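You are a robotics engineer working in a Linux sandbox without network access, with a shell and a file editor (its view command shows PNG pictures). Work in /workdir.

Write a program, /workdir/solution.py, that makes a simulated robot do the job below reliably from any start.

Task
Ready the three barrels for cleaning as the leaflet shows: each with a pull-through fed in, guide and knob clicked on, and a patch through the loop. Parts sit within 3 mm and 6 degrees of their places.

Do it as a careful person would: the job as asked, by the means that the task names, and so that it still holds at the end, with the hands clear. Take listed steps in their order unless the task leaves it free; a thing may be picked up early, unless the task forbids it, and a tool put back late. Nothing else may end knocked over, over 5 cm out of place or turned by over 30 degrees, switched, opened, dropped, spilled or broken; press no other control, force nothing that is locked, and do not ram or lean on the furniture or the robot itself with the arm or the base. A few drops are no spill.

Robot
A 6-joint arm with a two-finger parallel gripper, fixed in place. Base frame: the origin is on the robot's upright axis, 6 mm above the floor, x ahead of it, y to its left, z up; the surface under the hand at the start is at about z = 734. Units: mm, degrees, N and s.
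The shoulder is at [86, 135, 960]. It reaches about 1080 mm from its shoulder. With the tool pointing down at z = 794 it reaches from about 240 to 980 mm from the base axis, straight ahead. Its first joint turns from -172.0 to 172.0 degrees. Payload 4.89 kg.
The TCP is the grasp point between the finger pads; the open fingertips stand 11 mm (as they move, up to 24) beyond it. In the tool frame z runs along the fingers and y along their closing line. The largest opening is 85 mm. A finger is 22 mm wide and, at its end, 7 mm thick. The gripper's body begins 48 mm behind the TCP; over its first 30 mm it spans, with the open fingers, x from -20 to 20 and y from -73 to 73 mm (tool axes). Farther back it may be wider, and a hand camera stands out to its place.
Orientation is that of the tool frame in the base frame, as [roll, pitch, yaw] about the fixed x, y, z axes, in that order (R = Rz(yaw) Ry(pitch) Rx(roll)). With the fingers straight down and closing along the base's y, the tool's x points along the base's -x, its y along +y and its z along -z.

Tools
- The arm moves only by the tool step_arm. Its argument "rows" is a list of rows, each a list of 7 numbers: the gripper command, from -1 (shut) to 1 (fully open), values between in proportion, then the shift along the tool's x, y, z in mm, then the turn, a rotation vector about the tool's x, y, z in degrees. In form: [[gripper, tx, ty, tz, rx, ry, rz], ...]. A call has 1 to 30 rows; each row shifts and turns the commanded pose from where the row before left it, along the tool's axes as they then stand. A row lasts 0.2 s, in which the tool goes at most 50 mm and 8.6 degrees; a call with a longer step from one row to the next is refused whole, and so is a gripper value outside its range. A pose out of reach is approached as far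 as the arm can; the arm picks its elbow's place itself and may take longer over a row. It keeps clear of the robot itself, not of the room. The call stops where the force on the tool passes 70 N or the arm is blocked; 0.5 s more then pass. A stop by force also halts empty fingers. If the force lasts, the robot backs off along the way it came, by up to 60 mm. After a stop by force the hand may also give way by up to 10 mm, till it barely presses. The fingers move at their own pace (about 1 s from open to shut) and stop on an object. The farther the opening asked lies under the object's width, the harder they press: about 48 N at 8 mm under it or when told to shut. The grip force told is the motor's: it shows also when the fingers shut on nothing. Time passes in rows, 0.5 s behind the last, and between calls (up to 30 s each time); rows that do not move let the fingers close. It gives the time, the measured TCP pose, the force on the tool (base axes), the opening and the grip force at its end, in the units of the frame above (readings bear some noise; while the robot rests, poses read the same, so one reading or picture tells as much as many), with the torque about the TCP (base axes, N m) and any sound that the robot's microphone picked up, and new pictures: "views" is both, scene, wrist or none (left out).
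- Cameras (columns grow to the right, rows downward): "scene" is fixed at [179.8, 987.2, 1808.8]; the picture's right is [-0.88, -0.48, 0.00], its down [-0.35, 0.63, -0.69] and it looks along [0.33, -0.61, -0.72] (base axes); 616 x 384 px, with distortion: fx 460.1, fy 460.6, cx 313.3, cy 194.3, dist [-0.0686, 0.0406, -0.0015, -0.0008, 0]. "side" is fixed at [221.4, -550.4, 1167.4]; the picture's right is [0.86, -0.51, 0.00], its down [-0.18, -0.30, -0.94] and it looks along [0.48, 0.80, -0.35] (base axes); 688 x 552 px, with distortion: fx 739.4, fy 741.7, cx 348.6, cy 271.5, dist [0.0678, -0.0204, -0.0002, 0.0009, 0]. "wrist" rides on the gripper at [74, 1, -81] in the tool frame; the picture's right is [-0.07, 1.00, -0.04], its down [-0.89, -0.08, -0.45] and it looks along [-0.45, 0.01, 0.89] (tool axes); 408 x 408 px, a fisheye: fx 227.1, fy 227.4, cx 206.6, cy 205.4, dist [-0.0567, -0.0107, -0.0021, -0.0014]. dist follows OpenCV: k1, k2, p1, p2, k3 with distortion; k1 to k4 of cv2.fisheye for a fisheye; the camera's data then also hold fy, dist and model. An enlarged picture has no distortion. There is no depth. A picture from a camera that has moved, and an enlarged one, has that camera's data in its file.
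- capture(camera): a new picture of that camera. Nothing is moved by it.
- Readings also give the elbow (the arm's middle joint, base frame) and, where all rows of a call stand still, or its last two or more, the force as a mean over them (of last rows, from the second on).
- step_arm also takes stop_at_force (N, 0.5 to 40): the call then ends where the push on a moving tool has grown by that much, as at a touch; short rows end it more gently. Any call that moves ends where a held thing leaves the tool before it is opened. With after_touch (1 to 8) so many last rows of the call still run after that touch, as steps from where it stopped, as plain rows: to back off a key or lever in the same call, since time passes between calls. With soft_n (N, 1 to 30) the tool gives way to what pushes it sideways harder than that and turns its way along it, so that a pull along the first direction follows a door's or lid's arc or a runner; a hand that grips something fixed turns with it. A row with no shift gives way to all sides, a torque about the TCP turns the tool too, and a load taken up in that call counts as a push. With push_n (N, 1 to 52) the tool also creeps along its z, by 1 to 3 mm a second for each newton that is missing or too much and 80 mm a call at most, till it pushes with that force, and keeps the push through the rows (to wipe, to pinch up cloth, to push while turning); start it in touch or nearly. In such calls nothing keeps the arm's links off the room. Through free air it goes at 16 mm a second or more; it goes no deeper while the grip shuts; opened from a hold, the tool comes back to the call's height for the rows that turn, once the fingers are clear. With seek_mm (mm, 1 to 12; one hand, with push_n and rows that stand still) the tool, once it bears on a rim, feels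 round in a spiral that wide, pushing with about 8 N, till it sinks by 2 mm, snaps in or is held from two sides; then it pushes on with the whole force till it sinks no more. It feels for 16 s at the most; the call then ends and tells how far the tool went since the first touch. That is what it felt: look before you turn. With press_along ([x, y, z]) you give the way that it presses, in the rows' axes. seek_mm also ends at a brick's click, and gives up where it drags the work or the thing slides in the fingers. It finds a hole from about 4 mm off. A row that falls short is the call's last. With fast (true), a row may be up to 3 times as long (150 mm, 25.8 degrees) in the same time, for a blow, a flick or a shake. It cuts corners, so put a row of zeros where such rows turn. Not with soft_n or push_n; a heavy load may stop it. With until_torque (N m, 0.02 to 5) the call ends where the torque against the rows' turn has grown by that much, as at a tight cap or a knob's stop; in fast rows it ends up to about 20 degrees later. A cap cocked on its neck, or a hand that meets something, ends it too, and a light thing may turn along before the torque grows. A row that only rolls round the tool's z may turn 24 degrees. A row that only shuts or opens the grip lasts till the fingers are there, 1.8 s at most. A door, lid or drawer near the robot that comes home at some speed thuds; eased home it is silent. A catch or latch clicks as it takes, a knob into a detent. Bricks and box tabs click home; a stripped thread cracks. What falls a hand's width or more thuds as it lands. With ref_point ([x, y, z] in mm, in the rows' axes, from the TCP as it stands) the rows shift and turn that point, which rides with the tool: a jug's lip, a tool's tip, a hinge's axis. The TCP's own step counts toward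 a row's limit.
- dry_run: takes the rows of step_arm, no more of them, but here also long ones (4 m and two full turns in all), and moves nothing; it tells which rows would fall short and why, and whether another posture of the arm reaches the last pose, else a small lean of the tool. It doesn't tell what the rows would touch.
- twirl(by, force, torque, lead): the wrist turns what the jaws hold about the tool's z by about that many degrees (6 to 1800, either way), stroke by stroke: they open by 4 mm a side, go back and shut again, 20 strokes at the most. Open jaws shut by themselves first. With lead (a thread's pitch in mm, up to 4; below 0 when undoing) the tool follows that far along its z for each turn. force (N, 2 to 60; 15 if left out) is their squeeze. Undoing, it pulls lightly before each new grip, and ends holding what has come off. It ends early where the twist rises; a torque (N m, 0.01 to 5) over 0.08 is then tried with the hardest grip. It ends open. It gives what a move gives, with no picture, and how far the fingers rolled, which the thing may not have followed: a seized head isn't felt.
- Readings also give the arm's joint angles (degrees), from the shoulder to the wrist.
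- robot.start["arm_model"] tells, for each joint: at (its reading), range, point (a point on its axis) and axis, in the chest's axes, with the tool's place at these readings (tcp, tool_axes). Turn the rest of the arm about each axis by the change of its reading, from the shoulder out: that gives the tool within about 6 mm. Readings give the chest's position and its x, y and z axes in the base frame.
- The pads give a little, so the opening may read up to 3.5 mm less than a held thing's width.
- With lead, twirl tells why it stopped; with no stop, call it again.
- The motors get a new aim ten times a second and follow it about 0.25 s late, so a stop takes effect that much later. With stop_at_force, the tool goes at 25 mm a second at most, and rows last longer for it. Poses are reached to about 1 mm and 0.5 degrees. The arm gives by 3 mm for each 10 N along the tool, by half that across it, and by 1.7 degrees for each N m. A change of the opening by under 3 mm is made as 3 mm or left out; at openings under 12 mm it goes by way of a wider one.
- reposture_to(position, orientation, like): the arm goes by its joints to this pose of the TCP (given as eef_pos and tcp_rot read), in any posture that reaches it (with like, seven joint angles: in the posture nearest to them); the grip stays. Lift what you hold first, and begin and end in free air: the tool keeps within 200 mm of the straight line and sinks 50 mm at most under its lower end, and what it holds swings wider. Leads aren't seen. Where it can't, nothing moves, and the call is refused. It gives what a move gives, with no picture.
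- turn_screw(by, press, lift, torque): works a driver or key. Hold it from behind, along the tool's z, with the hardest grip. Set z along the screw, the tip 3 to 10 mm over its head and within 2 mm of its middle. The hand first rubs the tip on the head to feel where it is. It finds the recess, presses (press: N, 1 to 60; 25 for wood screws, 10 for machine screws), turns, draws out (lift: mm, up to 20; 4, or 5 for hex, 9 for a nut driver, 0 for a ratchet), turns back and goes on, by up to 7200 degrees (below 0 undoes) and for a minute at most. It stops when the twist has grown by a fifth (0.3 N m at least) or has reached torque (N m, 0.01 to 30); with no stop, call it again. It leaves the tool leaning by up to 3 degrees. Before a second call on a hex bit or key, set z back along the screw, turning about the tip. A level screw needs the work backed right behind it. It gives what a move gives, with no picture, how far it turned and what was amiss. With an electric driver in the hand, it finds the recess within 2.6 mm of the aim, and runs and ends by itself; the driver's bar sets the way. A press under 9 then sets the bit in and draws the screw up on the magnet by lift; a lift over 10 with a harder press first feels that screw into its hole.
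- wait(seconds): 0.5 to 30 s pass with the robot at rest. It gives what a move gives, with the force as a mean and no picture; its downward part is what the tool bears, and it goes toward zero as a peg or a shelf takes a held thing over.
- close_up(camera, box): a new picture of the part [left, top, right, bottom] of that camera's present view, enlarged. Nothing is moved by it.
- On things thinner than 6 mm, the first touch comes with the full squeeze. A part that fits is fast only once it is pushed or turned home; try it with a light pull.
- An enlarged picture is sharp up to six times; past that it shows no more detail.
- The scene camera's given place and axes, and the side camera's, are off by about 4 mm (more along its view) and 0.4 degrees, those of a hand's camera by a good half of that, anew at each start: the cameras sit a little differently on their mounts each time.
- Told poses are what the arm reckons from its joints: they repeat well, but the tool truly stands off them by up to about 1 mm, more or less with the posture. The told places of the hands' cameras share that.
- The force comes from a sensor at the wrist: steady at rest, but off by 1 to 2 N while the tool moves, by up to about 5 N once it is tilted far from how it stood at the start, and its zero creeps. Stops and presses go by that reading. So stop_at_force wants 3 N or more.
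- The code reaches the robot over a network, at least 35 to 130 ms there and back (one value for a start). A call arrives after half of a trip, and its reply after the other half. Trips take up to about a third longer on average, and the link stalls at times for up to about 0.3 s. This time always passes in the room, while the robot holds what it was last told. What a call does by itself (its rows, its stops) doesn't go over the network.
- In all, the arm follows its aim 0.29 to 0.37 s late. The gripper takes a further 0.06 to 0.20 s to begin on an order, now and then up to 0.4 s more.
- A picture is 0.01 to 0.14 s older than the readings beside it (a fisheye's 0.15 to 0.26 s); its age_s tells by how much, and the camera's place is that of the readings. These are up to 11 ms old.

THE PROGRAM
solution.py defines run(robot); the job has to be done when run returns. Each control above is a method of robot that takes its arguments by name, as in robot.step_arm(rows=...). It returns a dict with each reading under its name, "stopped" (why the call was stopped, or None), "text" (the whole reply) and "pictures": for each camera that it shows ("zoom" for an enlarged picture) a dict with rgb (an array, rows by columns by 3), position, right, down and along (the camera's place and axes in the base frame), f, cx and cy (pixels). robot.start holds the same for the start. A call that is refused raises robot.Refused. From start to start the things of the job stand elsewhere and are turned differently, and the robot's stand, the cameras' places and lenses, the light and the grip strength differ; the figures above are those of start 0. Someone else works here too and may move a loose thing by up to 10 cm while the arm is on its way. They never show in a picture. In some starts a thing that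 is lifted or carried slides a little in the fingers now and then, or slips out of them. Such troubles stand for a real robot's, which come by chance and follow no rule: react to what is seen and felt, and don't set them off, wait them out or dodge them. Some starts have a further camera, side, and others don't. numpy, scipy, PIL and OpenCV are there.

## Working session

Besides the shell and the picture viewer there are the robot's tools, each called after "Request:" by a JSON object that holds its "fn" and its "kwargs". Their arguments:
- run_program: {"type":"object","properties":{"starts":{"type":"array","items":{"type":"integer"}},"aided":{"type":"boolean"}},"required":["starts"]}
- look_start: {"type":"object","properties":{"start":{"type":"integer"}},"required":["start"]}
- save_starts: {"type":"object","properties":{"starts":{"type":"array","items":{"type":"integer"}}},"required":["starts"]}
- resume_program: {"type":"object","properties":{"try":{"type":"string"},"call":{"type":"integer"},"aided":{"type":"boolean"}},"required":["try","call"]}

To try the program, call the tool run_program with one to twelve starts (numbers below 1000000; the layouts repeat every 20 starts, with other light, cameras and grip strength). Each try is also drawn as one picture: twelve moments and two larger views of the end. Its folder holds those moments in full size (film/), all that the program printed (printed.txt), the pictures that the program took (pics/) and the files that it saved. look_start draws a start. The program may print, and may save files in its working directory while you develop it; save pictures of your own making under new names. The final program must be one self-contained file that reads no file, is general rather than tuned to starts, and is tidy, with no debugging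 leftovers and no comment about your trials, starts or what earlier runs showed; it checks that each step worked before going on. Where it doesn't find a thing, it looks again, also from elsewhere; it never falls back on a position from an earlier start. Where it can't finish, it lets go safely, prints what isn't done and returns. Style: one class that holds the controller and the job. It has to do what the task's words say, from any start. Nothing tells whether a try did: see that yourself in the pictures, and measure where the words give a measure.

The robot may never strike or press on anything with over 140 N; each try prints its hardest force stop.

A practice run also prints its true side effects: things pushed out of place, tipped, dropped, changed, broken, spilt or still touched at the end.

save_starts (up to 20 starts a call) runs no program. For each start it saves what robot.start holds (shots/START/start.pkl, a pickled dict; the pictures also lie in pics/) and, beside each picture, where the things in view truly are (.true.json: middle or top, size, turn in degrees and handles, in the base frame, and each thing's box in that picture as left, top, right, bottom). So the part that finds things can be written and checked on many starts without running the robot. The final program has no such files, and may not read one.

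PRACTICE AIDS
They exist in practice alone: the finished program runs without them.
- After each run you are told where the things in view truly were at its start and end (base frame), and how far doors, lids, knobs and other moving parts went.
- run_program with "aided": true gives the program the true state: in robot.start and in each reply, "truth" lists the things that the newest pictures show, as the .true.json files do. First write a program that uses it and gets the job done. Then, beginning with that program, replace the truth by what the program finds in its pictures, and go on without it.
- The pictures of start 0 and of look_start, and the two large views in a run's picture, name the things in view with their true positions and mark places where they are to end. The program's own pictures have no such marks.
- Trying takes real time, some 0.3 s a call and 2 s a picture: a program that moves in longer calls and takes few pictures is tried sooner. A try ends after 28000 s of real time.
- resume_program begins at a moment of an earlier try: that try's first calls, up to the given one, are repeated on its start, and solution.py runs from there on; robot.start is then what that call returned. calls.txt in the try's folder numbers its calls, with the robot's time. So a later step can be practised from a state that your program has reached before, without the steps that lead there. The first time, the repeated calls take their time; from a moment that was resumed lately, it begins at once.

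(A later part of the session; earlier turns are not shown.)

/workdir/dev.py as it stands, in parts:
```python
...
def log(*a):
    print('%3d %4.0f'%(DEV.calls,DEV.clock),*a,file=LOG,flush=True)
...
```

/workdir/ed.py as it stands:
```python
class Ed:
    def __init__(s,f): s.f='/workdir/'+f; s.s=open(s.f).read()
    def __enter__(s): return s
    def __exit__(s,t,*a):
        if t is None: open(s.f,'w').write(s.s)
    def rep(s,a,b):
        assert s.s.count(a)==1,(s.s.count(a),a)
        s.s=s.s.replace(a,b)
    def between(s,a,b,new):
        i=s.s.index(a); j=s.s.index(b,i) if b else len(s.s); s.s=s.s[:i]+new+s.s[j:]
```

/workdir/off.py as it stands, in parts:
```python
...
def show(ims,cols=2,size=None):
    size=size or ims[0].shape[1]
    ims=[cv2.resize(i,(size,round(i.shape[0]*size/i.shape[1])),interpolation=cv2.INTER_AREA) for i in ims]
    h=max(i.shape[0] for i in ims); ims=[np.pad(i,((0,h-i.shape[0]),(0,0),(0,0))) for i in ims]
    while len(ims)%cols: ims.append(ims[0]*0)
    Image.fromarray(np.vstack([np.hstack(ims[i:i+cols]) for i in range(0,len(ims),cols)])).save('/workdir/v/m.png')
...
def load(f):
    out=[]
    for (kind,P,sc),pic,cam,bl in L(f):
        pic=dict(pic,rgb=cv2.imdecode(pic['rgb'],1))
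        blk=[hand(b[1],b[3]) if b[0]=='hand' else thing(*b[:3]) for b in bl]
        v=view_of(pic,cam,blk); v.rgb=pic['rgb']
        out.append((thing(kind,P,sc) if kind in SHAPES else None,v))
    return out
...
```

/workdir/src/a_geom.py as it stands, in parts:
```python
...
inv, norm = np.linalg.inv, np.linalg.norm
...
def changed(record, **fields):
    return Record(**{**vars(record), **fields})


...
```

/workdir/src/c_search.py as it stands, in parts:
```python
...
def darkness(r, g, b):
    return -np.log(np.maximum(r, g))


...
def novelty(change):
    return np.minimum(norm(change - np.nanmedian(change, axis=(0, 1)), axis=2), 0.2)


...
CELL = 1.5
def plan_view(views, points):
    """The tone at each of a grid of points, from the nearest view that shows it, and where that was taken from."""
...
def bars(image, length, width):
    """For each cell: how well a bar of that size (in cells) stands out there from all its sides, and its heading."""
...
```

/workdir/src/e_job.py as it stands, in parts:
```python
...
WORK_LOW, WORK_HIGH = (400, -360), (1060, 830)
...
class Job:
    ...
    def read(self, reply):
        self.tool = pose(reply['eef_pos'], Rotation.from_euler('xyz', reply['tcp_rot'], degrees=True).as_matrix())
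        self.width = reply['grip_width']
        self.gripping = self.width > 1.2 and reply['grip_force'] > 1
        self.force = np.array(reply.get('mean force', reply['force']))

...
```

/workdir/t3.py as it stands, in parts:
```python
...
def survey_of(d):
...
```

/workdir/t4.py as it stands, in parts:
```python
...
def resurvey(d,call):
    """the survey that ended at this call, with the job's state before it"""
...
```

```bash
cd /workdir && cat src/c_search.py src/b_vision.py src/d_arm.py
```

```text
# ---------------------------------------------------------------- searching

def greenness(r, g, b):
    return np.clip(np.log(g / r), 0, 0.5)


def darkness(r, g, b):
    return -np.log(np.maximum(r, g))


def matt_darkness(r, g, b):
    """Darkness with narrow highlights filled in."""
    return cv2.morphologyEx(np.nan_to_num(darkness(r, g, b)), cv2.MORPH_CLOSE, np.ones((5, 5))) + 0 * r


def whiteness(r, g, b):
    return np.log(np.minimum(r, b))


def yellowness(r, g, b):
    """How much more yellow a colour is than the wooden racks, which make up most of what is yellowish."""
    yellow = 0.4 * (np.minimum(r, 1.4 * g) + g) - b
    wood = np.percentile(yellow[yellow > 5], 60) if (yellow > 5).any() else 0
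    return np.log(np.maximum(yellow - min(wood, 45), 0) + 30)


def blueness(r, g, b):
    return np.clip(np.log(b / np.maximum(r, 0.9 * g)) - 0.03, 0, 0.1) * (g > 0.8 * np.nanmedian(g))


def novelty(change):
    return np.minimum(norm(change - np.nanmedian(change, axis=(0, 1)), axis=2), 0.2)


# For each kind: what makes it stand out, then each length and width that it may have from above, with its height.
LOOKS = {
    'stand': (greenness, (346, 146, 12)),
    'barrel': (matt_darkness, (200, 14, 29)),
    'pull-through': (darkness, (236, 4, 23)),
    'guide': (whiteness, (31, 22, 20)),
    'knob': (yellowness, (33, 22, 20)),
    'patch': (blueness, (14, 14, 36), (52, 9, 8)),
}
# How a part may come to lie: the height of its middle over the table, and its pitch and yaw.
POSTURES = {
    'barrel': [(11, 0, 0), *product(range(20, 60, 9), (0, 9, -9), [0])],
    'pull-through': [(3, 0, 0), *product(range(12, 60, 10), (0, 5, -5), [0])],
    'guide': [(15, 90, 0), (25, 90, 0), (32, 0, 0), *product((11, 21), [0], range(0, 180, 45))],
    'knob': [(16, 90, 0), (26, 90, 0), (32, 0, 0), *product((11, 21), [0], range(0, 180, 45))],
    'patch': [(26, 90, 0), (35, 90, 0)] + [(height, pitch, yaw) for yaw in range(0, 360, 45)
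                                           for height, pitch in ((8, 0), (18, 25), (30, 65))],
}
CELL = 1.5


def plan_view(views, points):
    """The tone at each of a grid of points, from the nearest view that shows it, and where that was taken from."""
    tone, eyes = np.full(points.shape, np.nan, np.float32), np.full(points.shape, 1e6)
    for view in views:
        pixels, eye = project(view, points), view.camera[:3, 3]
        better = within(view, pixels, 1) & (norm(points - eye, axis=2) < norm(points - eyes, axis=2))
        tone[better], eyes[better] = sample(view.tone, pixels)[better], eye
    return tone, eyes


def bars(image, length, width):
    """For each cell: how well a bar of that size (in cells) stands out there from all its sides, and its heading."""
    rows, columns = image.shape
    length, width, rim = int(length) | 1, int(width) | 1, int(np.clip(width / 4, 3, 7)) | 1
    best, headings = np.zeros_like(image), np.zeros_like(image)
    for degrees in np.arange(0, 180, min(30 * np.clip(width, 7, 35) / length, 10)):
        rotation = turn(Z * -degrees)[:2, :2]
        size = np.abs(rotation) @ (columns, rows)
        warp = np.column_stack([rotation, (size - rotation @ (columns, rows)) / 2])
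        level = cv2.warpAffine(image, warp, size.astype(int), borderValue=np.nan)
        unseen = np.isnan(level)
        inside = cv2.blur(np.where(unseen, np.float32(-50), level), (length, width))
        level[unseen] = 50
        side, end = cv2.blur(level, (length, rim)), cv2.blur(level, (max(rim, length // 12) | 1, width))
        beside, beyond = (width + rim) // 2, (length + max(rim, length // 12)) // 2 + 1
        sides = inside - np.maximum(np.roll(side, beside, 0), np.roll(side, -beside, 0))
        ends = inside - np.maximum(np.roll(end, beyond, 1), np.roll(end, -beyond, 1))
        score = np.cbrt(np.maximum(sides, 0) ** 2 * np.maximum(ends, 0))
        score = cv2.warpAffine(score, warp, (columns, rows), flags=cv2.WARP_INVERSE_MAP | cv2.INTER_LINEAR)
        headings[score > best] = degrees
        best = np.maximum(best, score)
    return best, headings


def search(kind, views, white, low, high, table, scale, count, taken=None, earlier=None):
    """Rough poses of what looks like that kind between the corners low and high, the likeliest first.

    taken(rough) tells whether what shows there is accounted for already. Given earlier views, a thing stands out by
    being new at its place, whatever its colour.
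    """
    feature, *sizes = LOOKS[kind]
    x, y = np.meshgrid(np.arange(low[0], high[0], CELL), np.arange(low[1], high[1], CELL))
    found = []
    for length, width, height in sizes:
        points = np.dstack([x, y, np.full(x.shape, table + height)])
        tone, eyes = plan_view(views, points)
        if earlier:
            image = novelty(tone - plan_view(earlier, points)[0])
        else:
            image = feature(*np.moveaxis(np.exp(tone - white).astype(np.float32), 2, 0))
        score, headings = bars(image, length * scale / CELL, width * scale / CELL)
        scores = []
        while len(scores) < count and score.max() > 0.3 * max(scores, default=0):
            cell = np.unravel_index(score.argmax(), score.shape)
            sight = (eyes[cell] - points[cell]) / (eyes[cell] - points[cell])[2]
            axes = UPRIGHT if length == width else turn(Z * headings[cell])
            rough = changed(thing(kind, pose(points[cell], axes), scale), score=score.max(), sight=sight)
            if not (taken and taken(rough)):
                scores.append(rough.score)
                found.append(rough)
            spent = (np.array(cell[::-1], float), (1.7 * length / CELL, (width + 12) / CELL), float(headings[cell]))
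            cv2.fillConvexPoly(score, cv2.boxPoints(spent).astype(np.int32), 0)
    return sorted(found, key=lambda rough: -rough.score)[:count]


def either_way(part):
    """The part as it is, and end for end if that looks other."""
    return [part] + [changed(part, pose=part.pose @ pose(axes=turn(Z * 180)))] * (part.kind != 'patch')


def postures(part, table):
    """The ways in which a fallen part's axis may lie on the line of sight along which it shows."""
    middle, ways = part.pose[:3, 3], []
    for height, pitch, yaw in POSTURES[part.kind]:
        axes = turn(Z * (heading_of(part.pose[:3, 0]) + yaw)) @ turn(Y * -pitch)
        ways.append(changed(part, pose=pose(middle + part.sight * (table + height - middle[2]), axes)))
    return ways


def lookalikes(part):
    """The poses that share the part's axis: rolled about it, shifted along it, and end for end."""
    rolls = {'barrel': range(45, 360, 45), 'pull-through': (22, -22, 45, -45)}.get(part.kind, ())
    changes = [pose(axes=turn(X * roll)) for roll in rolls]
    changes += [pose(X * x) for x in range(-40, 41, 10) if abs(x) < part.shape.high[0]]
    return [way for change in changes for way in either_way(changed(part, pose=part.pose @ change))]


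def axis_of(part):
    return apply(frame_of(part), np.linspace(part.shape.low * X, part.shape.high * X, 5))


def showing(views, part):
    return [view for view in views if within(view, project(view, axis_of(part)), 10).sum() >= 2]


def best_whole_fit(guesses, views, *doubt):
    """The best fit, where edges that lie outside all the views count as not matched."""
    parts = [fitted(guess, views, *doubt) for guess in guesses]
    for part in parts:
        part.match *= np.any([within(view, project(view, points_of(part))) for view in views], axis=0).mean()
    return max(parts, key=lambda part: part.match)


# ---------------------------------------------------------------- pictures

def camera_of(picture):
    axes = np.column_stack([picture['right'], picture['down'], picture['along']])
    return pose(picture['position'], Rotation.from_matrix(axes).as_matrix())


def view_of(picture, camera, blockers):
    """A pinhole picture with its camera's pose and the things that may stand in its way."""
    tone = np.log(cv2.GaussianBlur(picture['rgb'].astype(np.float32), (0, 0), 0.8) + 50)
    streaks = cv2.blur(tone, (1, 7))
    grain = max(np.percentile(norm(streaks[:, 2:] - streaks[:, :-2], axis=2), 35), 0.005)
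    return Record(tone=tone, grain=grain, camera=camera, f=picture['f'],
                  centre=np.array([picture['cx'], picture['cy']]), blockers=blockers)


def project(view, points):
    local = apply(inv(view.camera), points)
    return view.centre + view.f * local[..., :2] / np.maximum(local[..., 2:], 1)


def within(view, pixels, margin=4):
    return ((pixels > margin) & (pixels < np.array(view.tone.shape[1::-1]) - 1 - margin)).all(-1)


def sample(image, pixels):
    pixels = pixels.astype(np.float32)
    return cv2.remap(image, pixels[..., 0], pixels[..., 1], cv2.INTER_LINEAR, borderMode=cv2.BORDER_REPLICATE)


def hidden(view, points, things):
    shares = np.concatenate([np.geomspace(0.003, 0.1, 14), np.arange(0.12, 0.8, 0.02)])
    rays = points[:, None] + (view.camera[:3, 3] - points)[:, None] * shares[:, None]
    return clearance(things, rays, 0).min(1) < -0.12


def visible_edges(part, view):
    """The points and tangents, in the shape's own frame, of the edges that the view shows."""
    frame = frame_of(part)
    points, tangents, radii = np.split(part.shape.edges, [3, 6], axis=1)
    to_eye = apply(inv(frame), view.camera[:3, 3]) - points
    to_eye -= tangents * (to_eye * tangents).sum(1, keepdims=True)
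    sine = np.minimum(np.abs(radii) / np.maximum(norm(to_eye, axis=1, keepdims=True), 1e-6), 1)
    points = points + unit(np.cross(tangents, to_eye)) * radii * np.sqrt(1 - sine ** 2)
    points = points + unit(to_eye) * np.abs(radii) * sine
    seen = within(view, project(view, apply(frame, points))) & (sine[:, 0] < 0.9)
    blockers = [part] + [other for other in view.blockers if other.name is not part.name]
    seen[seen] = ~hidden(view, apply(frame, points[seen]), blockers)
    return points[seen], tangents[seen]


def outline_shift(part, moved, view):
    """By how many pixels the part's edges lie elsewhere in the view once it has moved."""
    points, tangents = visible_edges(part, view)
    here, ahead, there = (project(view, apply(frame_of(which), points + by * tangents))
                          for which, by in ((part, 0), (part, 0.1), (moved, 0)))
    return np.percentile(np.abs(((there - here) * unit(ahead - here)[:, ::-1]) @ (1, -1)), 95)


def edge_peaks(view, pixels, normals, reach):
    """The offsets and strengths (0 to 1) of the colour steps that lie along each normal."""
    offsets = np.arange(-reach - 4, reach + 5)
    line = pixels[:, None] + offsets[:, None] * normals[:, None]
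    aside = normals[:, None, ::-1] * (1, -1)
    tone = np.mean([sample(view.tone, line + k * aside) for k in (-3, -1.5, 0, 1.5, 3)], axis=0)
    step = norm(tone[:, 2:] - tone[:, :-2], axis=2)
    before, here, after = step[:, 2:-4], step[:, 3:-3], step[:, 4:-2]
    rise = np.maximum(here - np.minimum(step[:, :-6], step[:, 6:]), 0)
    strength = np.where((here >= before) & (here > after), rise ** 2 / (rise ** 2 + (4 * view.grain) ** 2), 0)
    offsets = offsets[4:-4] + 0.5 * (after - before) / np.maximum(2 * here - before - after, 1e-6) * (strength > 0)
    return offsets, strength


def fit(sightings, spread):
    """The parameters that lay the shapes' edges best on the pictures, and the share of edges then matched.

    sightings(parameters) gives pairs of a thing and a view of it; spread is each parameter's likely size.
    A random search that narrows step by step finds the basin, and least squares finish.
    """
    spread = np.array(spread, float)
    best, chance = np.zeros(len(spread)), np.random.default_rng(0)

    def pixels_at(scaled, along=0.0):
        return [project(view, apply(frame_of(part), points + along * tangents))
                for (part, view), (points, tangents) in zip(sightings(scaled * spread), edges)]

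    for width in (1, 0.3, 0):
        pairs = sightings(best * spread)
        edges = [visible_edges(part, view) for part, view in pairs]
        pixels = pixels_at(best)
        if sum(map(len, pixels)) < 10:
            return best * spread, 0.0
        normals = [unit(ahead - here)[:, ::-1] * (1, -1) for here, ahead in zip(pixels, pixels_at(best, 0.1))]
        slopes = np.column_stack([((np.vstack(pixels_at(best + nudge)) - np.vstack(pixels)) * np.vstack(normals)).sum(1)
                                  for nudge in np.eye(len(spread)) * 0.01]) / 0.01
        sway = norm(slopes, axis=1)
        reach = int(np.clip(2.5 * width * sway.max(), 6, 90))
        peaks = [edge_peaks(view, here, normal, reach)
                 for (_, view), here, normal in zip(pairs, pixels, normals) if len(here)]
        offsets, strength = (np.vstack(column) for column in zip(*peaks))
        rows, steps = np.arange(len(slopes)), np.zeros((1, len(spread)))
        for jitter in width * 0.55 ** np.arange(6 if width else 0):
            blur = np.clip(0.2 * jitter * sway, 1.3, 10)[:, None]
            table = np.pad(strength, ((0, 0), (25, 25)))
            table = np.max([np.roll(table, k, 1) * np.exp(-0.5 * (k / blur) ** 2)
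                            for k in range(-int(2.4 * blur.max()), int(2.4 * blur.max()) + 1)], axis=0)
            steps = np.vstack([steps, chance.choice(steps, 1500) + jitter * chance.normal(size=(1500, len(spread)))])
            cells = np.clip(np.rint(steps @ slopes.T).astype(int) + reach + 25, 0, table.shape[1] - 1)
            merit = table[rows, cells].mean(1) - 0.003 * ((best + steps) ** 2).sum(1)
            steps = steps[np.argsort(-merit)[:40]]
        step = steps[0]
        for blur in (2, 1.5, 1.2, 1.2, 1.2):
            misses = offsets - (slopes @ step)[:, None]
            weights = strength * np.exp(-0.5 * (misses / blur) ** 2)
            weighted = slopes.T * weights.sum(1) * 0.3
            pull = slopes.T @ (weights * misses).sum(1) * 0.3 - (best + step)
            step = step + np.linalg.solve(weighted @ slopes + np.eye(len(spread)), pull)
        best = best + step
    return best * spread, weights.max(1).mean()


def wobbled(views, by, correction=np.eye(4)):
    """The views with their cameras corrected and each turned a little, as their told poses bear noise."""
    return [changed(view, camera=view.camera @ correction @ pose(axes=turn([*wobble, 0])))
            for view, wobble in zip(views, np.reshape(by, (-1, 2)))]


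def fitted(part, views, shift, swing, growth=0, wobble=0.06):
    """The part where the views show it, given its likely errors along and about its own axes and in its scale."""
    def moved(by):
        return changed(part, pose=part.pose @ pose(by[:3], turn(by[3:6])), scale=part.scale + by[6])

    by, match = fit(lambda by: [(moved(by), view) for view in wobbled(views, by[7:])],
                    [*np.ones(3) * shift, *np.ones(3) * swing, growth, *[wobble] * 2 * len(views)])
    return changed(moved(by), match=match)


def best_fit(guesses, views, *doubt):
    return max((fitted(guess, views, *doubt) for guess in guesses), key=lambda part: part.match)


# ---------------------------------------------------------------- the arm and its grasps

SHOULDER = np.array([60, 0, 960])
DOWN = np.diag([1.0, -1, -1])


def arm_state(tool):
    """How far the arm is stretched at that tool pose, and the angles of its first and last joint."""
    wrist = tool[:3, 3] - 242 * tool[:3, 2] - SHOULDER
    swivel = heading_of(wrist) - np.degrees(np.arcsin(134 / max(norm(wrist[:2]), 134)))
    bend = unit(np.cross(heading(swivel + 90), tool[:3, 2]))
    forearm = wrist + 100 * bend
    roll = np.degrees(np.arctan2(np.cross(bend, tool[:3, 0]) @ tool[:3, 2], bend @ tool[:3, 0]))
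    return Record(stretch=np.hypot(forearm @ heading(swivel), forearm[2]), swivel=swivel, roll=roll)


def reachable(tool):
    state = arm_state(tool)
    return 250 < state.stretch < 803 and abs(state.roll) < 167


def within_reach(tool, pivot):
    """The pose, leant towards the robot and twisted about the pivot as little as it takes to reach it."""
    across = unit(np.cross(pivot - SHOULDER, Z))
    for lean in range(0, 50, 3):
        for twist in (0, 16, -16):
            candidate = swung(swung(tool, Z * twist, pivot), across * lean, pivot)
            if reachable(candidate):
                return candidate
    raise Mishap('a place is out of reach')


def workable(tool):
    """Whether the arm reaches the pose, and can come and go there."""
    return all(reachable(shifted(tool, by)) for by in (0 * Z, 70 * Z, 20 * tool[:3, 0], -20 * tool[:3, 0]))


def about_axis(axis, tool):
    """A tool pose given in the frame axis, rolled about that frame's x as little as it takes to reach it."""
    for degrees in sorted(range(-44, 45, 4), key=abs):
        if workable(rolled(axis, degrees) @ tool):
            return rolled(axis, degrees) @ tool
    raise Mishap('a place on the stand is out of reach')


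def lean_and_yaw(tool):
    lean = unit(np.cross(tool[:3, 2], Z)) * angle(-Z, tool[:3, 2])
    return lean, heading_of(turn(-lean) @ tool[:3, 0])


def path(start, goal, step):
    """Poses along the straight way to the goal, turning the way round that the wrist allows."""
    (lean, yaw), (end_lean, end_yaw) = lean_and_yaw(start), lean_and_yaw(goal)
    before, after = arm_state(start), arm_state(goal)
    by_joints = after.swivel - after.roll - before.swivel + before.roll
    sweep = by_joints + (end_yaw - yaw - by_joints + 180) % 360 - 180
    way = goal[:3, 3] - start[:3, 3]
    count = int(max(norm(way) / step, (abs(sweep) + norm(end_lean - lean)) / 8)) + 1
    return [pose(start[:3, 3] + t * way, turn(lean + t * (end_lean - lean)) @ turn(Z * (yaw + t * sweep)) @ DOWN)
            for t in np.arange(1, count + 1) / count]


def rolled(frame, degrees):
    return frame @ pose(axes=turn(X * degrees))


def roll_of(frame):
    return np.degrees(np.arctan2(frame[2, 1], frame[2, 2]))


def tilt_of(tools):
    return np.degrees(np.arccos(np.clip(-tools[..., 2, 2], -1, 1)))


def points_of(part):
    return apply(frame_of(part), part.shape.edges[:, :3])


def centred(in_hand, grip):
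    """A part's pose in the tool's frame once the pads have closed on the point grip of its axis."""
    axis, point = in_hand[:3, 0], apply(in_hand, X * grip)
    return shifted(swung(in_hand, np.degrees(np.cross(axis, unit(axis * (1, 0, 1)))), point), -Y * point[1])


ROLLS = np.array([rolled(np.eye(4), degrees) for degrees in range(0, 360, 4)])
PITCHES = (0, 10, -10, 20, -20, 35, -35, 45, -45, 55, -55, 80, -80, 90, -90)
```

```bash
cd /workdir && cat t4.py | head -40 && cat > t9a.py <<'EOF'
exec(open('t4.py').read().split("if __name__")[0])
out=[]
for d,call,kind,xy in (('048_start88',None,'guide',(891,64)),('048_start89',None,'guide',(844,-74))):
    calls=[int(l.split()[0]) for l in open('runs/'+d+'/log.txt') if 'stock '+kind in l][1:]
    import t3; s0,v0=t3.survey_of('runs/'+d)
    for call in calls[::-1][:4]:
        s,vs=resurvey('runs/'+d,call)
        x, y = np.meshgrid(np.arange(WORK_LOW[0], WORK_HIGH[0], CELL), np.arange(WORK_LOW[1], WORK_HIGH[1], CELL)); P=np.dstack([x,y,0*x+s.table+20])
        print(d,call,(vs[0].camera-v0[0].camera)[:3,3])
        out.append((d,call,xy,plan_view(vs,P)[0],plan_view(v0,P)[0]))
pickle.dump(out,open('v/nov.pkl','wb'))
EOF
python t9a.py
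```

```text
exec(open('off.py').read())
import re
DEV=Record(cands=[])
def resurvey(d,call):
    """the survey that ended at this call, with the job's state before it"""
    l=[l for l in open(d+'/log.txt') if 'calib' in l][-1]; A=[np.array(a.split(),float) for a in re.findall(r'\[(.*?)\]',l) if "'" not in a]
    corr=pose(A[2],turn(A[3])); vs=[]
    calls=[l for l in open(d+'/calls.txt') if 'close_up' in l]
    k=sum(int(re.search(r'\d+',l)[0])<=call for l in calls)
    for f in sorted(glob.glob(d+'/pics/*zoom.json'),key=lambda f:int(re.search(r'(\d+)_zoom',f)[1]))[k-10:k]:
        j=json.load(open(f))
        if j['position'][2]<1080 : continue
        j['rgb']=np.array(Image.open(f[:-4]+'png').convert('RGB')); v=view_of(j,camera_of(j)@corr,[]); v.rgb=j['rgb']; vs.append(v)
    S=L(max((f for f in glob.glob(d+'/state*') if int(f.split('state')[1][:-4])<call),key=lambda f:int(f.split('state')[1][:-4])))
    s=Job.__new__(Job); s.stand=thing(*S['stand']); s.loose=[thing(*p) for p in S['loose']]; s.placed={k:thing(*p) for k,p in S['placed'].items()}; s.white=S['white']; s.false_sightings=[]
    return s,vs
CASES=[('047_start80',153,'barrel',(771,204)),('047_start82',281,'barrel',(734,294)),('047_start86',322,'pull-through',(804,80))]
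if __name__=='__main__':
  ims=[]
  for d,call,kind,xy in CASES:
    s,vs=resurvey('runs/'+d,call); s.loose=[p for p in s.loose if p.kind!=kind]
    for v in vs: v.blockers=s.things()
    t=time.time(); DEV.cands=[]; s.take_stock([kind],vs)
    print(d,len(vs),'%.0fs'%(time.time()-t),xy,[p.pose[:3,3].round() for p in s.loose if p.kind==kind])
    R=search(kind,vs,s.white,WORK_LOW,WORK_HIGH,s.table,s.scale,10,s.accounted_for)
    for r,p in zip(R,DEV.cands[-1]): print('   ',r.pose[:2,3].round(),'%4.0f %.2f ->'%(heading_of(r.pose[:3,0]),r.score),p.pose[:3,3].round(),'%.2f'%p.match)
    p=min(DEV.cands[-1],key=lambda p:norm(p.pose[:2,3]-xy)); g=thing(kind,pose((*xy,s.table+20)))
    ims+=draw([(p,v) for v in sorted(vs,key=lambda v:norm(project(v,g.pose[:3,3])-v.centre))[:2]])
  show(ims[:4],4,400)
048_start88 505 [-55.39 -56.9    8.71]
048_start88 485 [4.47 5.03 8.59]
048_start88 465 [-25.72 -25.88   8.79]
048_start88 445 [34.89 34.92  7.81]
048_start89 619 [-31.11 -26.    15.6 ]
048_start89 591 [27.4 34.  14. ]
048_start89 567 [-62.68 -58.7   14.  ]
048_start89 543 [-1.51  2.9  14.89]
```

```bash
cd /workdir && cat > t9b.py <<'EOF'
exec(open('off.py').read())
out=pickle.load(open('v/nov.pkl','rb'))
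def novelty2(now,before):
    """how far a tone lies outside those that were about its place before"""
    def detail(tone):
        seen=~np.isnan(tone); t=np.nan_to_num(tone)
        return tone-cv2.blur(t,(61,61))/np.maximum(cv2.blur(seen.astype(np.float32),(61,61)),1e-3)
    change=np.nan_to_num(now-before)
    # slow changes
    slow=cv2.medianBlur(np.clip(change*200+128,0,255).astype(np.uint8),51).astype(np.float32)/200-0.64
    now=now-slow
    k=np.ones((5,5)); b=np.nan_to_num(before)
    out=np.maximum(np.maximum(now-cv2.dilate(b,k),cv2.erode(b,k)-now),0)
    return np.minimum(norm(out,axis=2),0.1)+0*before[...,0]
ims=[]
for d,call,xy,now,before in out:
    n=novelty2(now,before)
    n=cv2.morphologyEx(np.nan_to_num(n),cv2.MORPH_CLOSE,np.ones((9,9)))+0*n
    sc,hd=bars(n,31/CELL,22/CELL); R=[]
    for _ in range(6):
        c=np.unravel_index(sc.argmax(),sc.shape); R.append((int(WORK_LOW[0]+c[1]*CELL),int(WORK_LOW[1]+c[0]*CELL),round(float(sc.max()),3))); cv2.circle(sc,(int(c[1]),int(c[0])),18,0,-1)
    print(d,call,xy,R)
    if call in (485,465,543,619):
        im=cv2.cvtColor(np.nan_to_num(n*2550).astype(np.uint8).T.copy(),cv2.COLOR_GRAY2RGB); cv2.circle(im,(int((xy[1]-WORK_LOW[1])/CELL),int((xy[0]-WORK_LOW[0])/CELL)),25,(255,0,0),1); ims.append(im)
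show(ims,2,700)
EOF
python t9b.py; grep -n "def show" -A8 off.py
```

```text
048_start88 505 (891, 64) [(728, -259, 0.053), (620, 775, 0.049), (557, 448, 0.042), (757, -91, 0.041), (590, 672, 0.041), (670, -357, 0.04)]
048_start88 485 (891, 64) [(512, 654, 0.04), (958, 247, 0.036), (610, 489, 0.035), (665, 226, 0.033), (971, 117, 0.031), (962, 192, 0.031)]
048_start88 465 (891, 64) [(719, -264, 0.057), (754, -88, 0.044), (799, 105, 0.043), (568, -42, 0.04), (569, -174, 0.04), (476, 474, 0.038)]
048_start88 445 (891, 64) [(617, 357, 0.058), (730, -327, 0.056), (620, 307, 0.05), (689, 427, 0.044), (610, 138, 0.042), (715, 231, 0.039)]
048_start89 619 (844, -74) [(617, 694, 0.04), (764, -352, 0.04), (872, 660, 0.039), (700, 424, 0.038), (470, -256, 0.037), (913, 91, 0.037)]
048_start89 591 (844, -74) [(647, 700, 0.056), (742, -298, 0.05), (527, -163, 0.043), (923, 322, 0.043), (634, -196, 0.041), (724, -231, 0.04)]
048_start89 567 (844, -74) [(925, 76, 0.051), (905, -225, 0.04), (872, 660, 0.04), (701, 424, 0.037), (587, -271, 0.035), (664, 768, 0.035)]
048_start89 543 (844, -74) [(670, 160, 0.038), (733, 324, 0.037), (872, 658, 0.036), (736, 285, 0.035), (452, 4, 0.034), (671, 127, 0.034)]
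20:def show(ims,cols=2,size=None):
21-    size=size or ims[0].shape[1]
22-    ims=[cv2.resize(i,(size,round(i.shape[0]*size/i.shape[1])),interpolation=cv2.INTER_AREA) for i in ims]
23-    h=max(i.shape[0] for i in ims); ims=[np.pad(i,((0,h-i.shape[0]),(0,0),(0,0))) for i in ims]
24-    while len(ims)%cols: ims.append(ims[0]*0)
25-    Image.fromarray(np.vstack([np.hstack(ims[i:i+cols]) for i in range(0,len(ims),cols)])).save('/workdir/v/m.png')
26-STARTS=[0,2,3,5,6,8,10,11,14,15,16,19]
27-def load(f):
28-    out=[]
```

View /workdir/v/m.png

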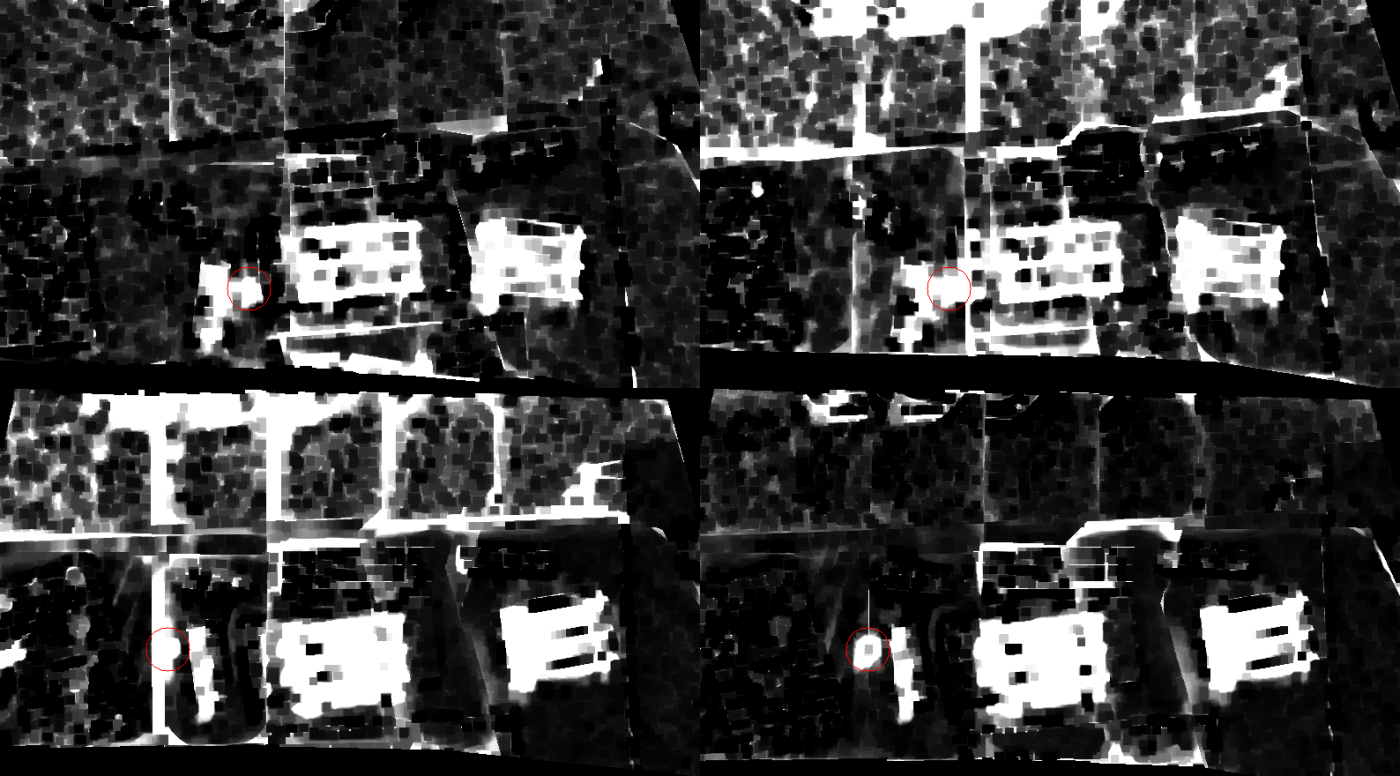

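```bash
cd /workdir && cat > t9b.py <<'EOF'
exec(open('off.py').read())
out=pickle.load(open('v/nov.pkl','rb'))
def novelty2(now,before):
    slow=cv2.medianBlur(np.clip(np.nan_to_num(now-before)*200+128,0,255).astype(np.uint8),51).astype(np.float32)/200-0.64
    return norm(now-before-slow,axis=2)
def novelty3(now,before):
    return norm(now-before-np.nanmedian(now-before,axis=(0,1)),axis=2)
for f,clip,grow in product((novelty2,novelty3),(0.3,9),(0,12)):
  res=[]
  for d,call,xy,now,before in out:
    n=np.minimum(f(now,before),clip)
    sc,hd=bars(n,(31+grow)/CELL,(22+grow)/CELL); R=[]
    for _ in range(30):
        c=np.unravel_index(sc.argmax(),sc.shape); R.append((int(WORK_LOW[0]+c[1]*CELL),int(WORK_LOW[1]+c[0]*CELL),round(float(sc.max()),3))); cv2.circle(sc,(int(c[1]),int(c[0])),18,0,-1)
    k=[(i,int(norm(np.array(r[:2])-xy))) for i,r in enumerate(R) if norm(np.array(r[:2])-xy)<15]
    res.append(k[0] if k else None)
  print(f.__name__,clip,grow,res)
EOF
python t9b.py
```

```text
novelty2 0.3 0 [None, (8, 11), None, (5, 5), None, None, None, None]
novelty2 0.3 12 [(25, 3), (0, 5), (5, 2), (0, 3), None, (7, 12), (5, 7), (10, 4)]
novelty2 9 0 [None, (16, 10), (28, 11), (19, 5), None, None, None, None]
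novelty2 9 12 [None, (12, 5), None, (19, 3), None, (26, 12), None, (18, 6)]
novelty3 0.3 0 [None, (9, 11), None, None, None, None, None, (20, 13)]
novelty3 0.3 12 [(15, 2), (2, 3), None, None, (6, 10), None, (5, 11), (5, 4)]
novelty3 9 0 [None, (16, 9), None, (22, 5), None, None, None, None]
novelty3 9 12 [None, (8, 3), (22, 5), (17, 3), None, None, None, (16, 6)]
```

```bash
cd /workdir && python - <<'EOF'
from ed import Ed
with Ed('src/c_search.py') as e:
    e.rep('''def novelty(change):
    return np.minimum(norm(change - np.nanmedian(change, axis=(0, 1)), axis=2), 0.2)
''','''def novelty(change):
    """How large a change of tone is, leaving out what spreads as wide as a change of exposure or a large shadow."""
    wide = cv2.medianBlur(np.clip(np.nan_to_num(change) * 200 + 128, 0, 255).astype(np.uint8), 51)
    return np.minimum(norm(change - (wide.astype(np.float32) - 128) / 200, axis=2), 0.3)
''')
    e.rep('''            image = novelty(tone - plan_view(earlier, points)[0])
        else:
            image = feature(*np.moveaxis(np.exp(tone - white).astype(np.float32), 2, 0))
        score, headings = bars(image, length * scale / CELL, width * scale / CELL)
''','''            image, shadow = novelty(tone - plan_view(earlier, points)[0]), 13
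        else:
            image, shadow = feature(*np.moveaxis(np.exp(tone - white).astype(np.float32), 2, 0)), 0
        score, headings = bars(image, (length * scale + shadow) / CELL, (width * scale + shadow) / CELL)
''')
EOF
sed -i 's/\*1270/*840/' t9.py; python t9.py
```

```text
048_start88 485 10 [4.47 5.03 8.59] 54s (891, 64) [(array([894.,  68., 755.]), np.float64(0.67), np.False_)]
[(894, 68, 0.13, 0.67), (979, 153, 0.09, 0.48), (973, 248, 0.09, 0.49), (980, 208, 0.08, 0.55), (561, 628, 0.07, 0.74), (994, 365, 0.07, 0.59)]
048_start89 543 10 [-1.51  2.9  14.89] 33s (844, -74) [(array([ 838., -315.,  763.]), np.float64(0.76), False)]
[(851, -360, 0.09, 0.74), (866, 636, 0.09, 0.54), (553, 647, 0.09, 0.74), (635, 312, 0.09, 0.33), (889, 130, 0.08, 0.91), (461, -116, 0.08, 0.42)]
```

View /workdir/v/m.png

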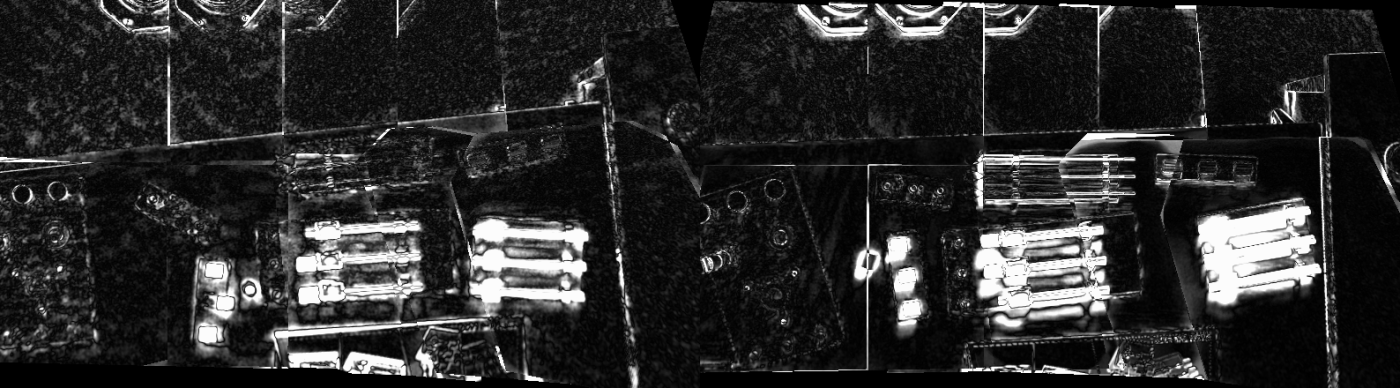

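```bash
cd /workdir && cat > t9b.py <<'EOF'
exec(open('off.py').read())
out=pickle.load(open('v/nov.pkl','rb'))
for k_,grow,blur in product((9,15),(13,19),(1,3)):
  res=[]
  for d,call,xy,now,before in out:
    n=novelty(now-before)
    n=cv2.morphologyEx(cv2.morphologyEx(np.nan_to_num(n),cv2.MORPH_OPEN,np.ones((blur,blur))),cv2.MORPH_CLOSE,np.ones((k_,k_)))+0*n
    sc,hd=bars(n,(31+grow)/CELL,(22+grow)/CELL); R=[]
    for _ in range(30):
        c=np.unravel_index(sc.argmax(),sc.shape); R.append((int(WORK_LOW[0]+c[1]*CELL),int(WORK_LOW[1]+c[0]*CELL),round(float(sc.max()),3))); cv2.circle(sc,(int(c[1]),int(c[0])),18,0,-1)
    k=[(i,int(norm(np.array(r[:2])-xy))) for i,r in enumerate(R) if norm(np.array(r[:2])-xy)<15]
    res.append(k[0] if k else None)
  print(k_,grow,blur,res)
EOF
python t9b.py
```

```text
9 13 1 [None, (2, 2), None, (10, 2), None, (2, 11), (1, 3), (2, 3)]
9 13 3 [None, (1, 5), None, (11, 2), (18, 8), (4, 11), (0, 4), (5, 3)]
9 19 1 [None, (7, 9), None, (23, 12), (1, 8), (11, 11), (3, 6), (0, 3)]
9 19 3 [None, (8, 13), None, (28, 14), (4, 10), (10, 11), (1, 4), (2, 3)]
15 13 1 [None, (5, 5), None, (5, 7), (18, 5), None, (16, 4), (0, 3)]
15 13 3 [None, (8, 5), None, (16, 7), (6, 10), None, (8, 4), (2, 3)]
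15 19 1 [None, (1, 5), None, (4, 9), (3, 5), None, None, (0, 3)]
15 19 3 [None, (7, 4), None, (22, 7), (4, 8), None, (24, 6), (0, 1)]
```

```bash
cd /workdir && python - <<'EOF'
from ed import Ed
with Ed('src/c_search.py') as e:
    e.rep('''    return np.minimum(norm(change - (wide.astype(np.float32) - 128) / 200, axis=2), 0.3)
''','''    return filled(np.minimum(norm(change - (wide.astype(np.float32) - 128) / 200, axis=2), 0.3), 9)
''')
    e.rep('''    return cv2.morphologyEx(np.nan_to_num(darkness(r, g, b)), cv2.MORPH_CLOSE, np.ones((5, 5))) + 0 * r
''','''    return filled(darkness(r, g, b), 5)
''')
    e.rep('''def greenness(r, g, b):''','''def filled(image, size):
    """The image with dips of less than that size filled in. What was not seen stays so."""
    return cv2.morphologyEx(np.nan_to_num(image), cv2.MORPH_CLOSE, np.ones((size, size))) + 0 * image


def greenness(r, g, b):''')
EOF
grep -n "filled" src/c_search.py; (python t9.py &  python t3.py runs/046* runs/048_start87; wait) 2>&1 | cut -c1-230
```

```text
5:def filled(image, size):
6:    """The image with dips of less than that size filled in. What was not seen stays so."""
19:    """Darkness with narrow highlights filled in."""
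20:    return filled(darkness(r, g, b), 5)
41:    return filled(np.minimum(norm(change - (wide.astype(np.float32) - 128) / 200, axis=2), 0.3), 9)
Traceback (most recent call last):
  File "/workdir/t3.py", line 17, in <module>
    DEV.cands=[]; s.take_stock(PARTS,vs)
                  ~~~~~~~~~~~~^^^^^^^^^^
  File "/workdir/src/e_job.py", line 325, in take_stock
    if wanted() and (upset or not self.first_views):
                                  ^^^^^^^^^^^^^^^^
AttributeError: 'Job' object has no attribute 'first_views'
048_start88 485 10 [4.47 5.03 8.59] 60s (891, 64) [(array([890.,  63., 759.]), np.float64(0.69), True)]
[(890, 63, 0.1, 0.69), (979, 153, 0.09, 0.48), (966, 253, 0.09, 0.51), (815, -355, 0.09, 0.71), (675, -303, 0.09, 0.41), (561, 628, 0.08, 0.72)]
048_start89 543 10 [-1.51  2.9  14.89] 40s (844, -74) [(array([ 838., -315.,  763.]), np.float64(0.76), False)]
[(845, -75, 0.12, 0.8), (848, -343, 0.12, 0.8), (596, 632, 0.11, 0.64), (620, 302, 0.09, 0.32), (638, 714, 0.08, 0.59), (565, 666, 0.08, 0.72)]
```

```bash
cd /workdir && python - <<'EOF'
from ed import Ed
with Ed('src/c_search.py') as e:
    e.rep('''    return sorted(found, key=lambda rough: -rough.score)[:count]
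''','''    found.sort(key=lambda rough: -rough.score)
    return [changed(rough, score=rough.score / found[0].score) for rough in found[:count]]
''')
EOF
cat t3.py; sed -i 's/DEV.cands=\[\]; s.take_stock(PARTS,vs)/DEV.cands=[]; s.first_views=None; s.take_stock(PARTS,vs)/' t3.py; (python t9.py &  python t3.py runs/046* runs/048_start87; wait) 2>&1 | cut -c1-230
```

```text
exec(open('off.py').read())
import re
DEV=Record(cands=[])
def survey_of(d):
    l=[l for l in open(d+'/log.txt') if 'calib' in l][-1]; A=[np.array(a.split(),float) for a in re.findall(r'\[(.*?)\]',l) if "'" not in a]
    corr=pose(A[2],turn(A[3])); vs=[]
    for f in sorted(glob.glob(d+'/pics/*zoom.json'))[:10]:
        j=json.load(open(f))
        if j['position'][2]<1080 : continue
        j['rgb']=np.array(Image.open(f[:-4]+'png').convert('RGB')); v=view_of(j,camera_of(j)@corr,[]); v.rgb=j['rgb']; vs.append(v)
    S=L(sorted(glob.glob(d+'/state*'),key=lambda f:int(f.split('state')[1][:-4]))[0])
    s=Job.__new__(Job); s.stand=thing(*S['stand']); s.loose=[]; s.placed={}; s.white=S['white']; s.false_sightings=[]
    return s,vs
if __name__=='__main__':
  for d in sys.argv[1:]:
    s,vs=survey_of(d); o=d[-2:]+' %d'%len(vs); t=time.time()
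    DEV.cands=[]; s.take_stock(PARTS,vs)
    for kind,c in zip(PARTS,DEV.cands):
        got=[p for p in s.loose if p.kind==kind]; m=lambda p:p.match*p.score**.3
        rest=[p for p in c if all(norm(p.pose[:3,3]-g.pose[:3,3])>12 for g in got)]
        o+=' | %d min %2d'%(len(got),100*min(p.match for p in got))+' /%2d x%.2f'%(max([100*p.match for p in rest]+[0]),max([m(p) for p in rest]+[0])/min(map(m,got)))
    print(o,len(DEV.cands),'%.0fs'%(time.time()-t),flush=True)
60 10 | 3 min 77 /48 x0.58 | 3 min 77 /52 x0.61 | 3 min 77 /63 x0.71 | 3 min 76 /41 x0.40 | 3 min 77 /48 x0.49 5 26s
61 10 | 3 min 81 /49 x0.53 | 3 min 77 /47 x0.47 | 3 min 82 /55 x0.62 | 3 min 76 /47 x0.45 | 3 min 80 /51 x0.55 5 28s
62 10 | 3 min 79 /41 x0.52 | 3 min 75 /41 x0.59 | 3 min 70 /51 x0.74 | 3 min 65 / 0 x0.00 | 3 min 73 /50 x0.52 5 31s
63 10 | 3 min 83 /48 x0.49 | 3 min 79 /42 x0.40 | 3 min 80 /57 x0.69 | 3 min 73 /49 x0.53 | 3 min 80 /61 x0.58 5 24s
64 10 | 3 min 86 /44 x0.49 | 3 min 89 /58 x0.57 | 3 min 76 /54 x0.69 | 3 min 74 /48 x0.52 | 3 min 78 /48 x0.62 5 25s
65 10 | 3 min 87 /48 x0.64 | 3 min 78 /55 x0.63 | 3 min 78 /51 x0.56 | 3 min 67 / 0 x0.00 | 3 min 82 /66 x0.68 5 21s
66 10 | 3 min 81 /41 x0.47 | 3 min 80 /39 x0.35 | 3 min 77 /59 x0.64 | 3 min 71 /45 x0.48 | 3 min 77 /47 x0.52 5 21s
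048_start88 485 10 [4.47 5.03 8.59] 114s (891, 64) [(array([890.,  63., 759.]), np.float64(0.69), True)]
[(890, 63, 1.0, 0.69), (979, 153, 0.94, 0.48), (966, 253, 0.92, 0.51), (815, -355, 0.92, 0.71), (675, -303, 0.9, 0.41), (561, 628, 0.8, 0.72)]
048_start89 543 10 [-1.51  2.9  14.89] 68s (844, -74) [(array([845., -75., 756.]), np.float64(0.8), True)]
[(845, -75, 1.0, 0.8), (848, -343, 0.99, 0.8), (596, 632, 0.9, 0.64), (620, 302, 0.8, 0.32), (638, 714, 0.7, 0.59), (565, 666, 0.68, 0.72)]
67 10 | 3 min 84 /59 x0.66 | 3 min 75 /52 x0.58 | 3 min 82 /55 x0.58 | 3 min 78 /49 x0.45 | 3 min 88 /59 x0.66 5 13s
68 10 | 3 min 82 /50 x0.52 | 3 min 83 /50 x0.47 | 3 min 76 /62 x0.71 | 3 min 75 /49 x0.47 | 3 min 75 /70 x0.70 5 9s
69 10 | 3 min 82 /43 x0.57 | 3 min 81 /78 x0.74 | 3 min 73 /53 x0.72 | 3 min 71 /57 x0.68 | 3 min 75 /54 x0.73 5 9s
73 10 | 3 min 83 /52 x0.53 | 3 min 79 /50 x0.52 | 3 min 85 /52 x0.56 | 3 min 77 /52 x0.58 | 3 min 74 /45 x0.49 5 9s
78 10 | 3 min 74 /50 x0.60 | 3 min 76 /39 x0.42 | 3 min 70 /41 x0.60 | 3 min 72 / 0 x0.00 | 3 min 75 /56 x0.79 5 11s
87 10 | 3 min 82 /55 x0.57 | 3 min 78 /39 x0.40 | 3 min 81 /54 x0.64 | 3 min 73 /71 x1.01 | 3 min 87 /54 x0.64 5 9s
```

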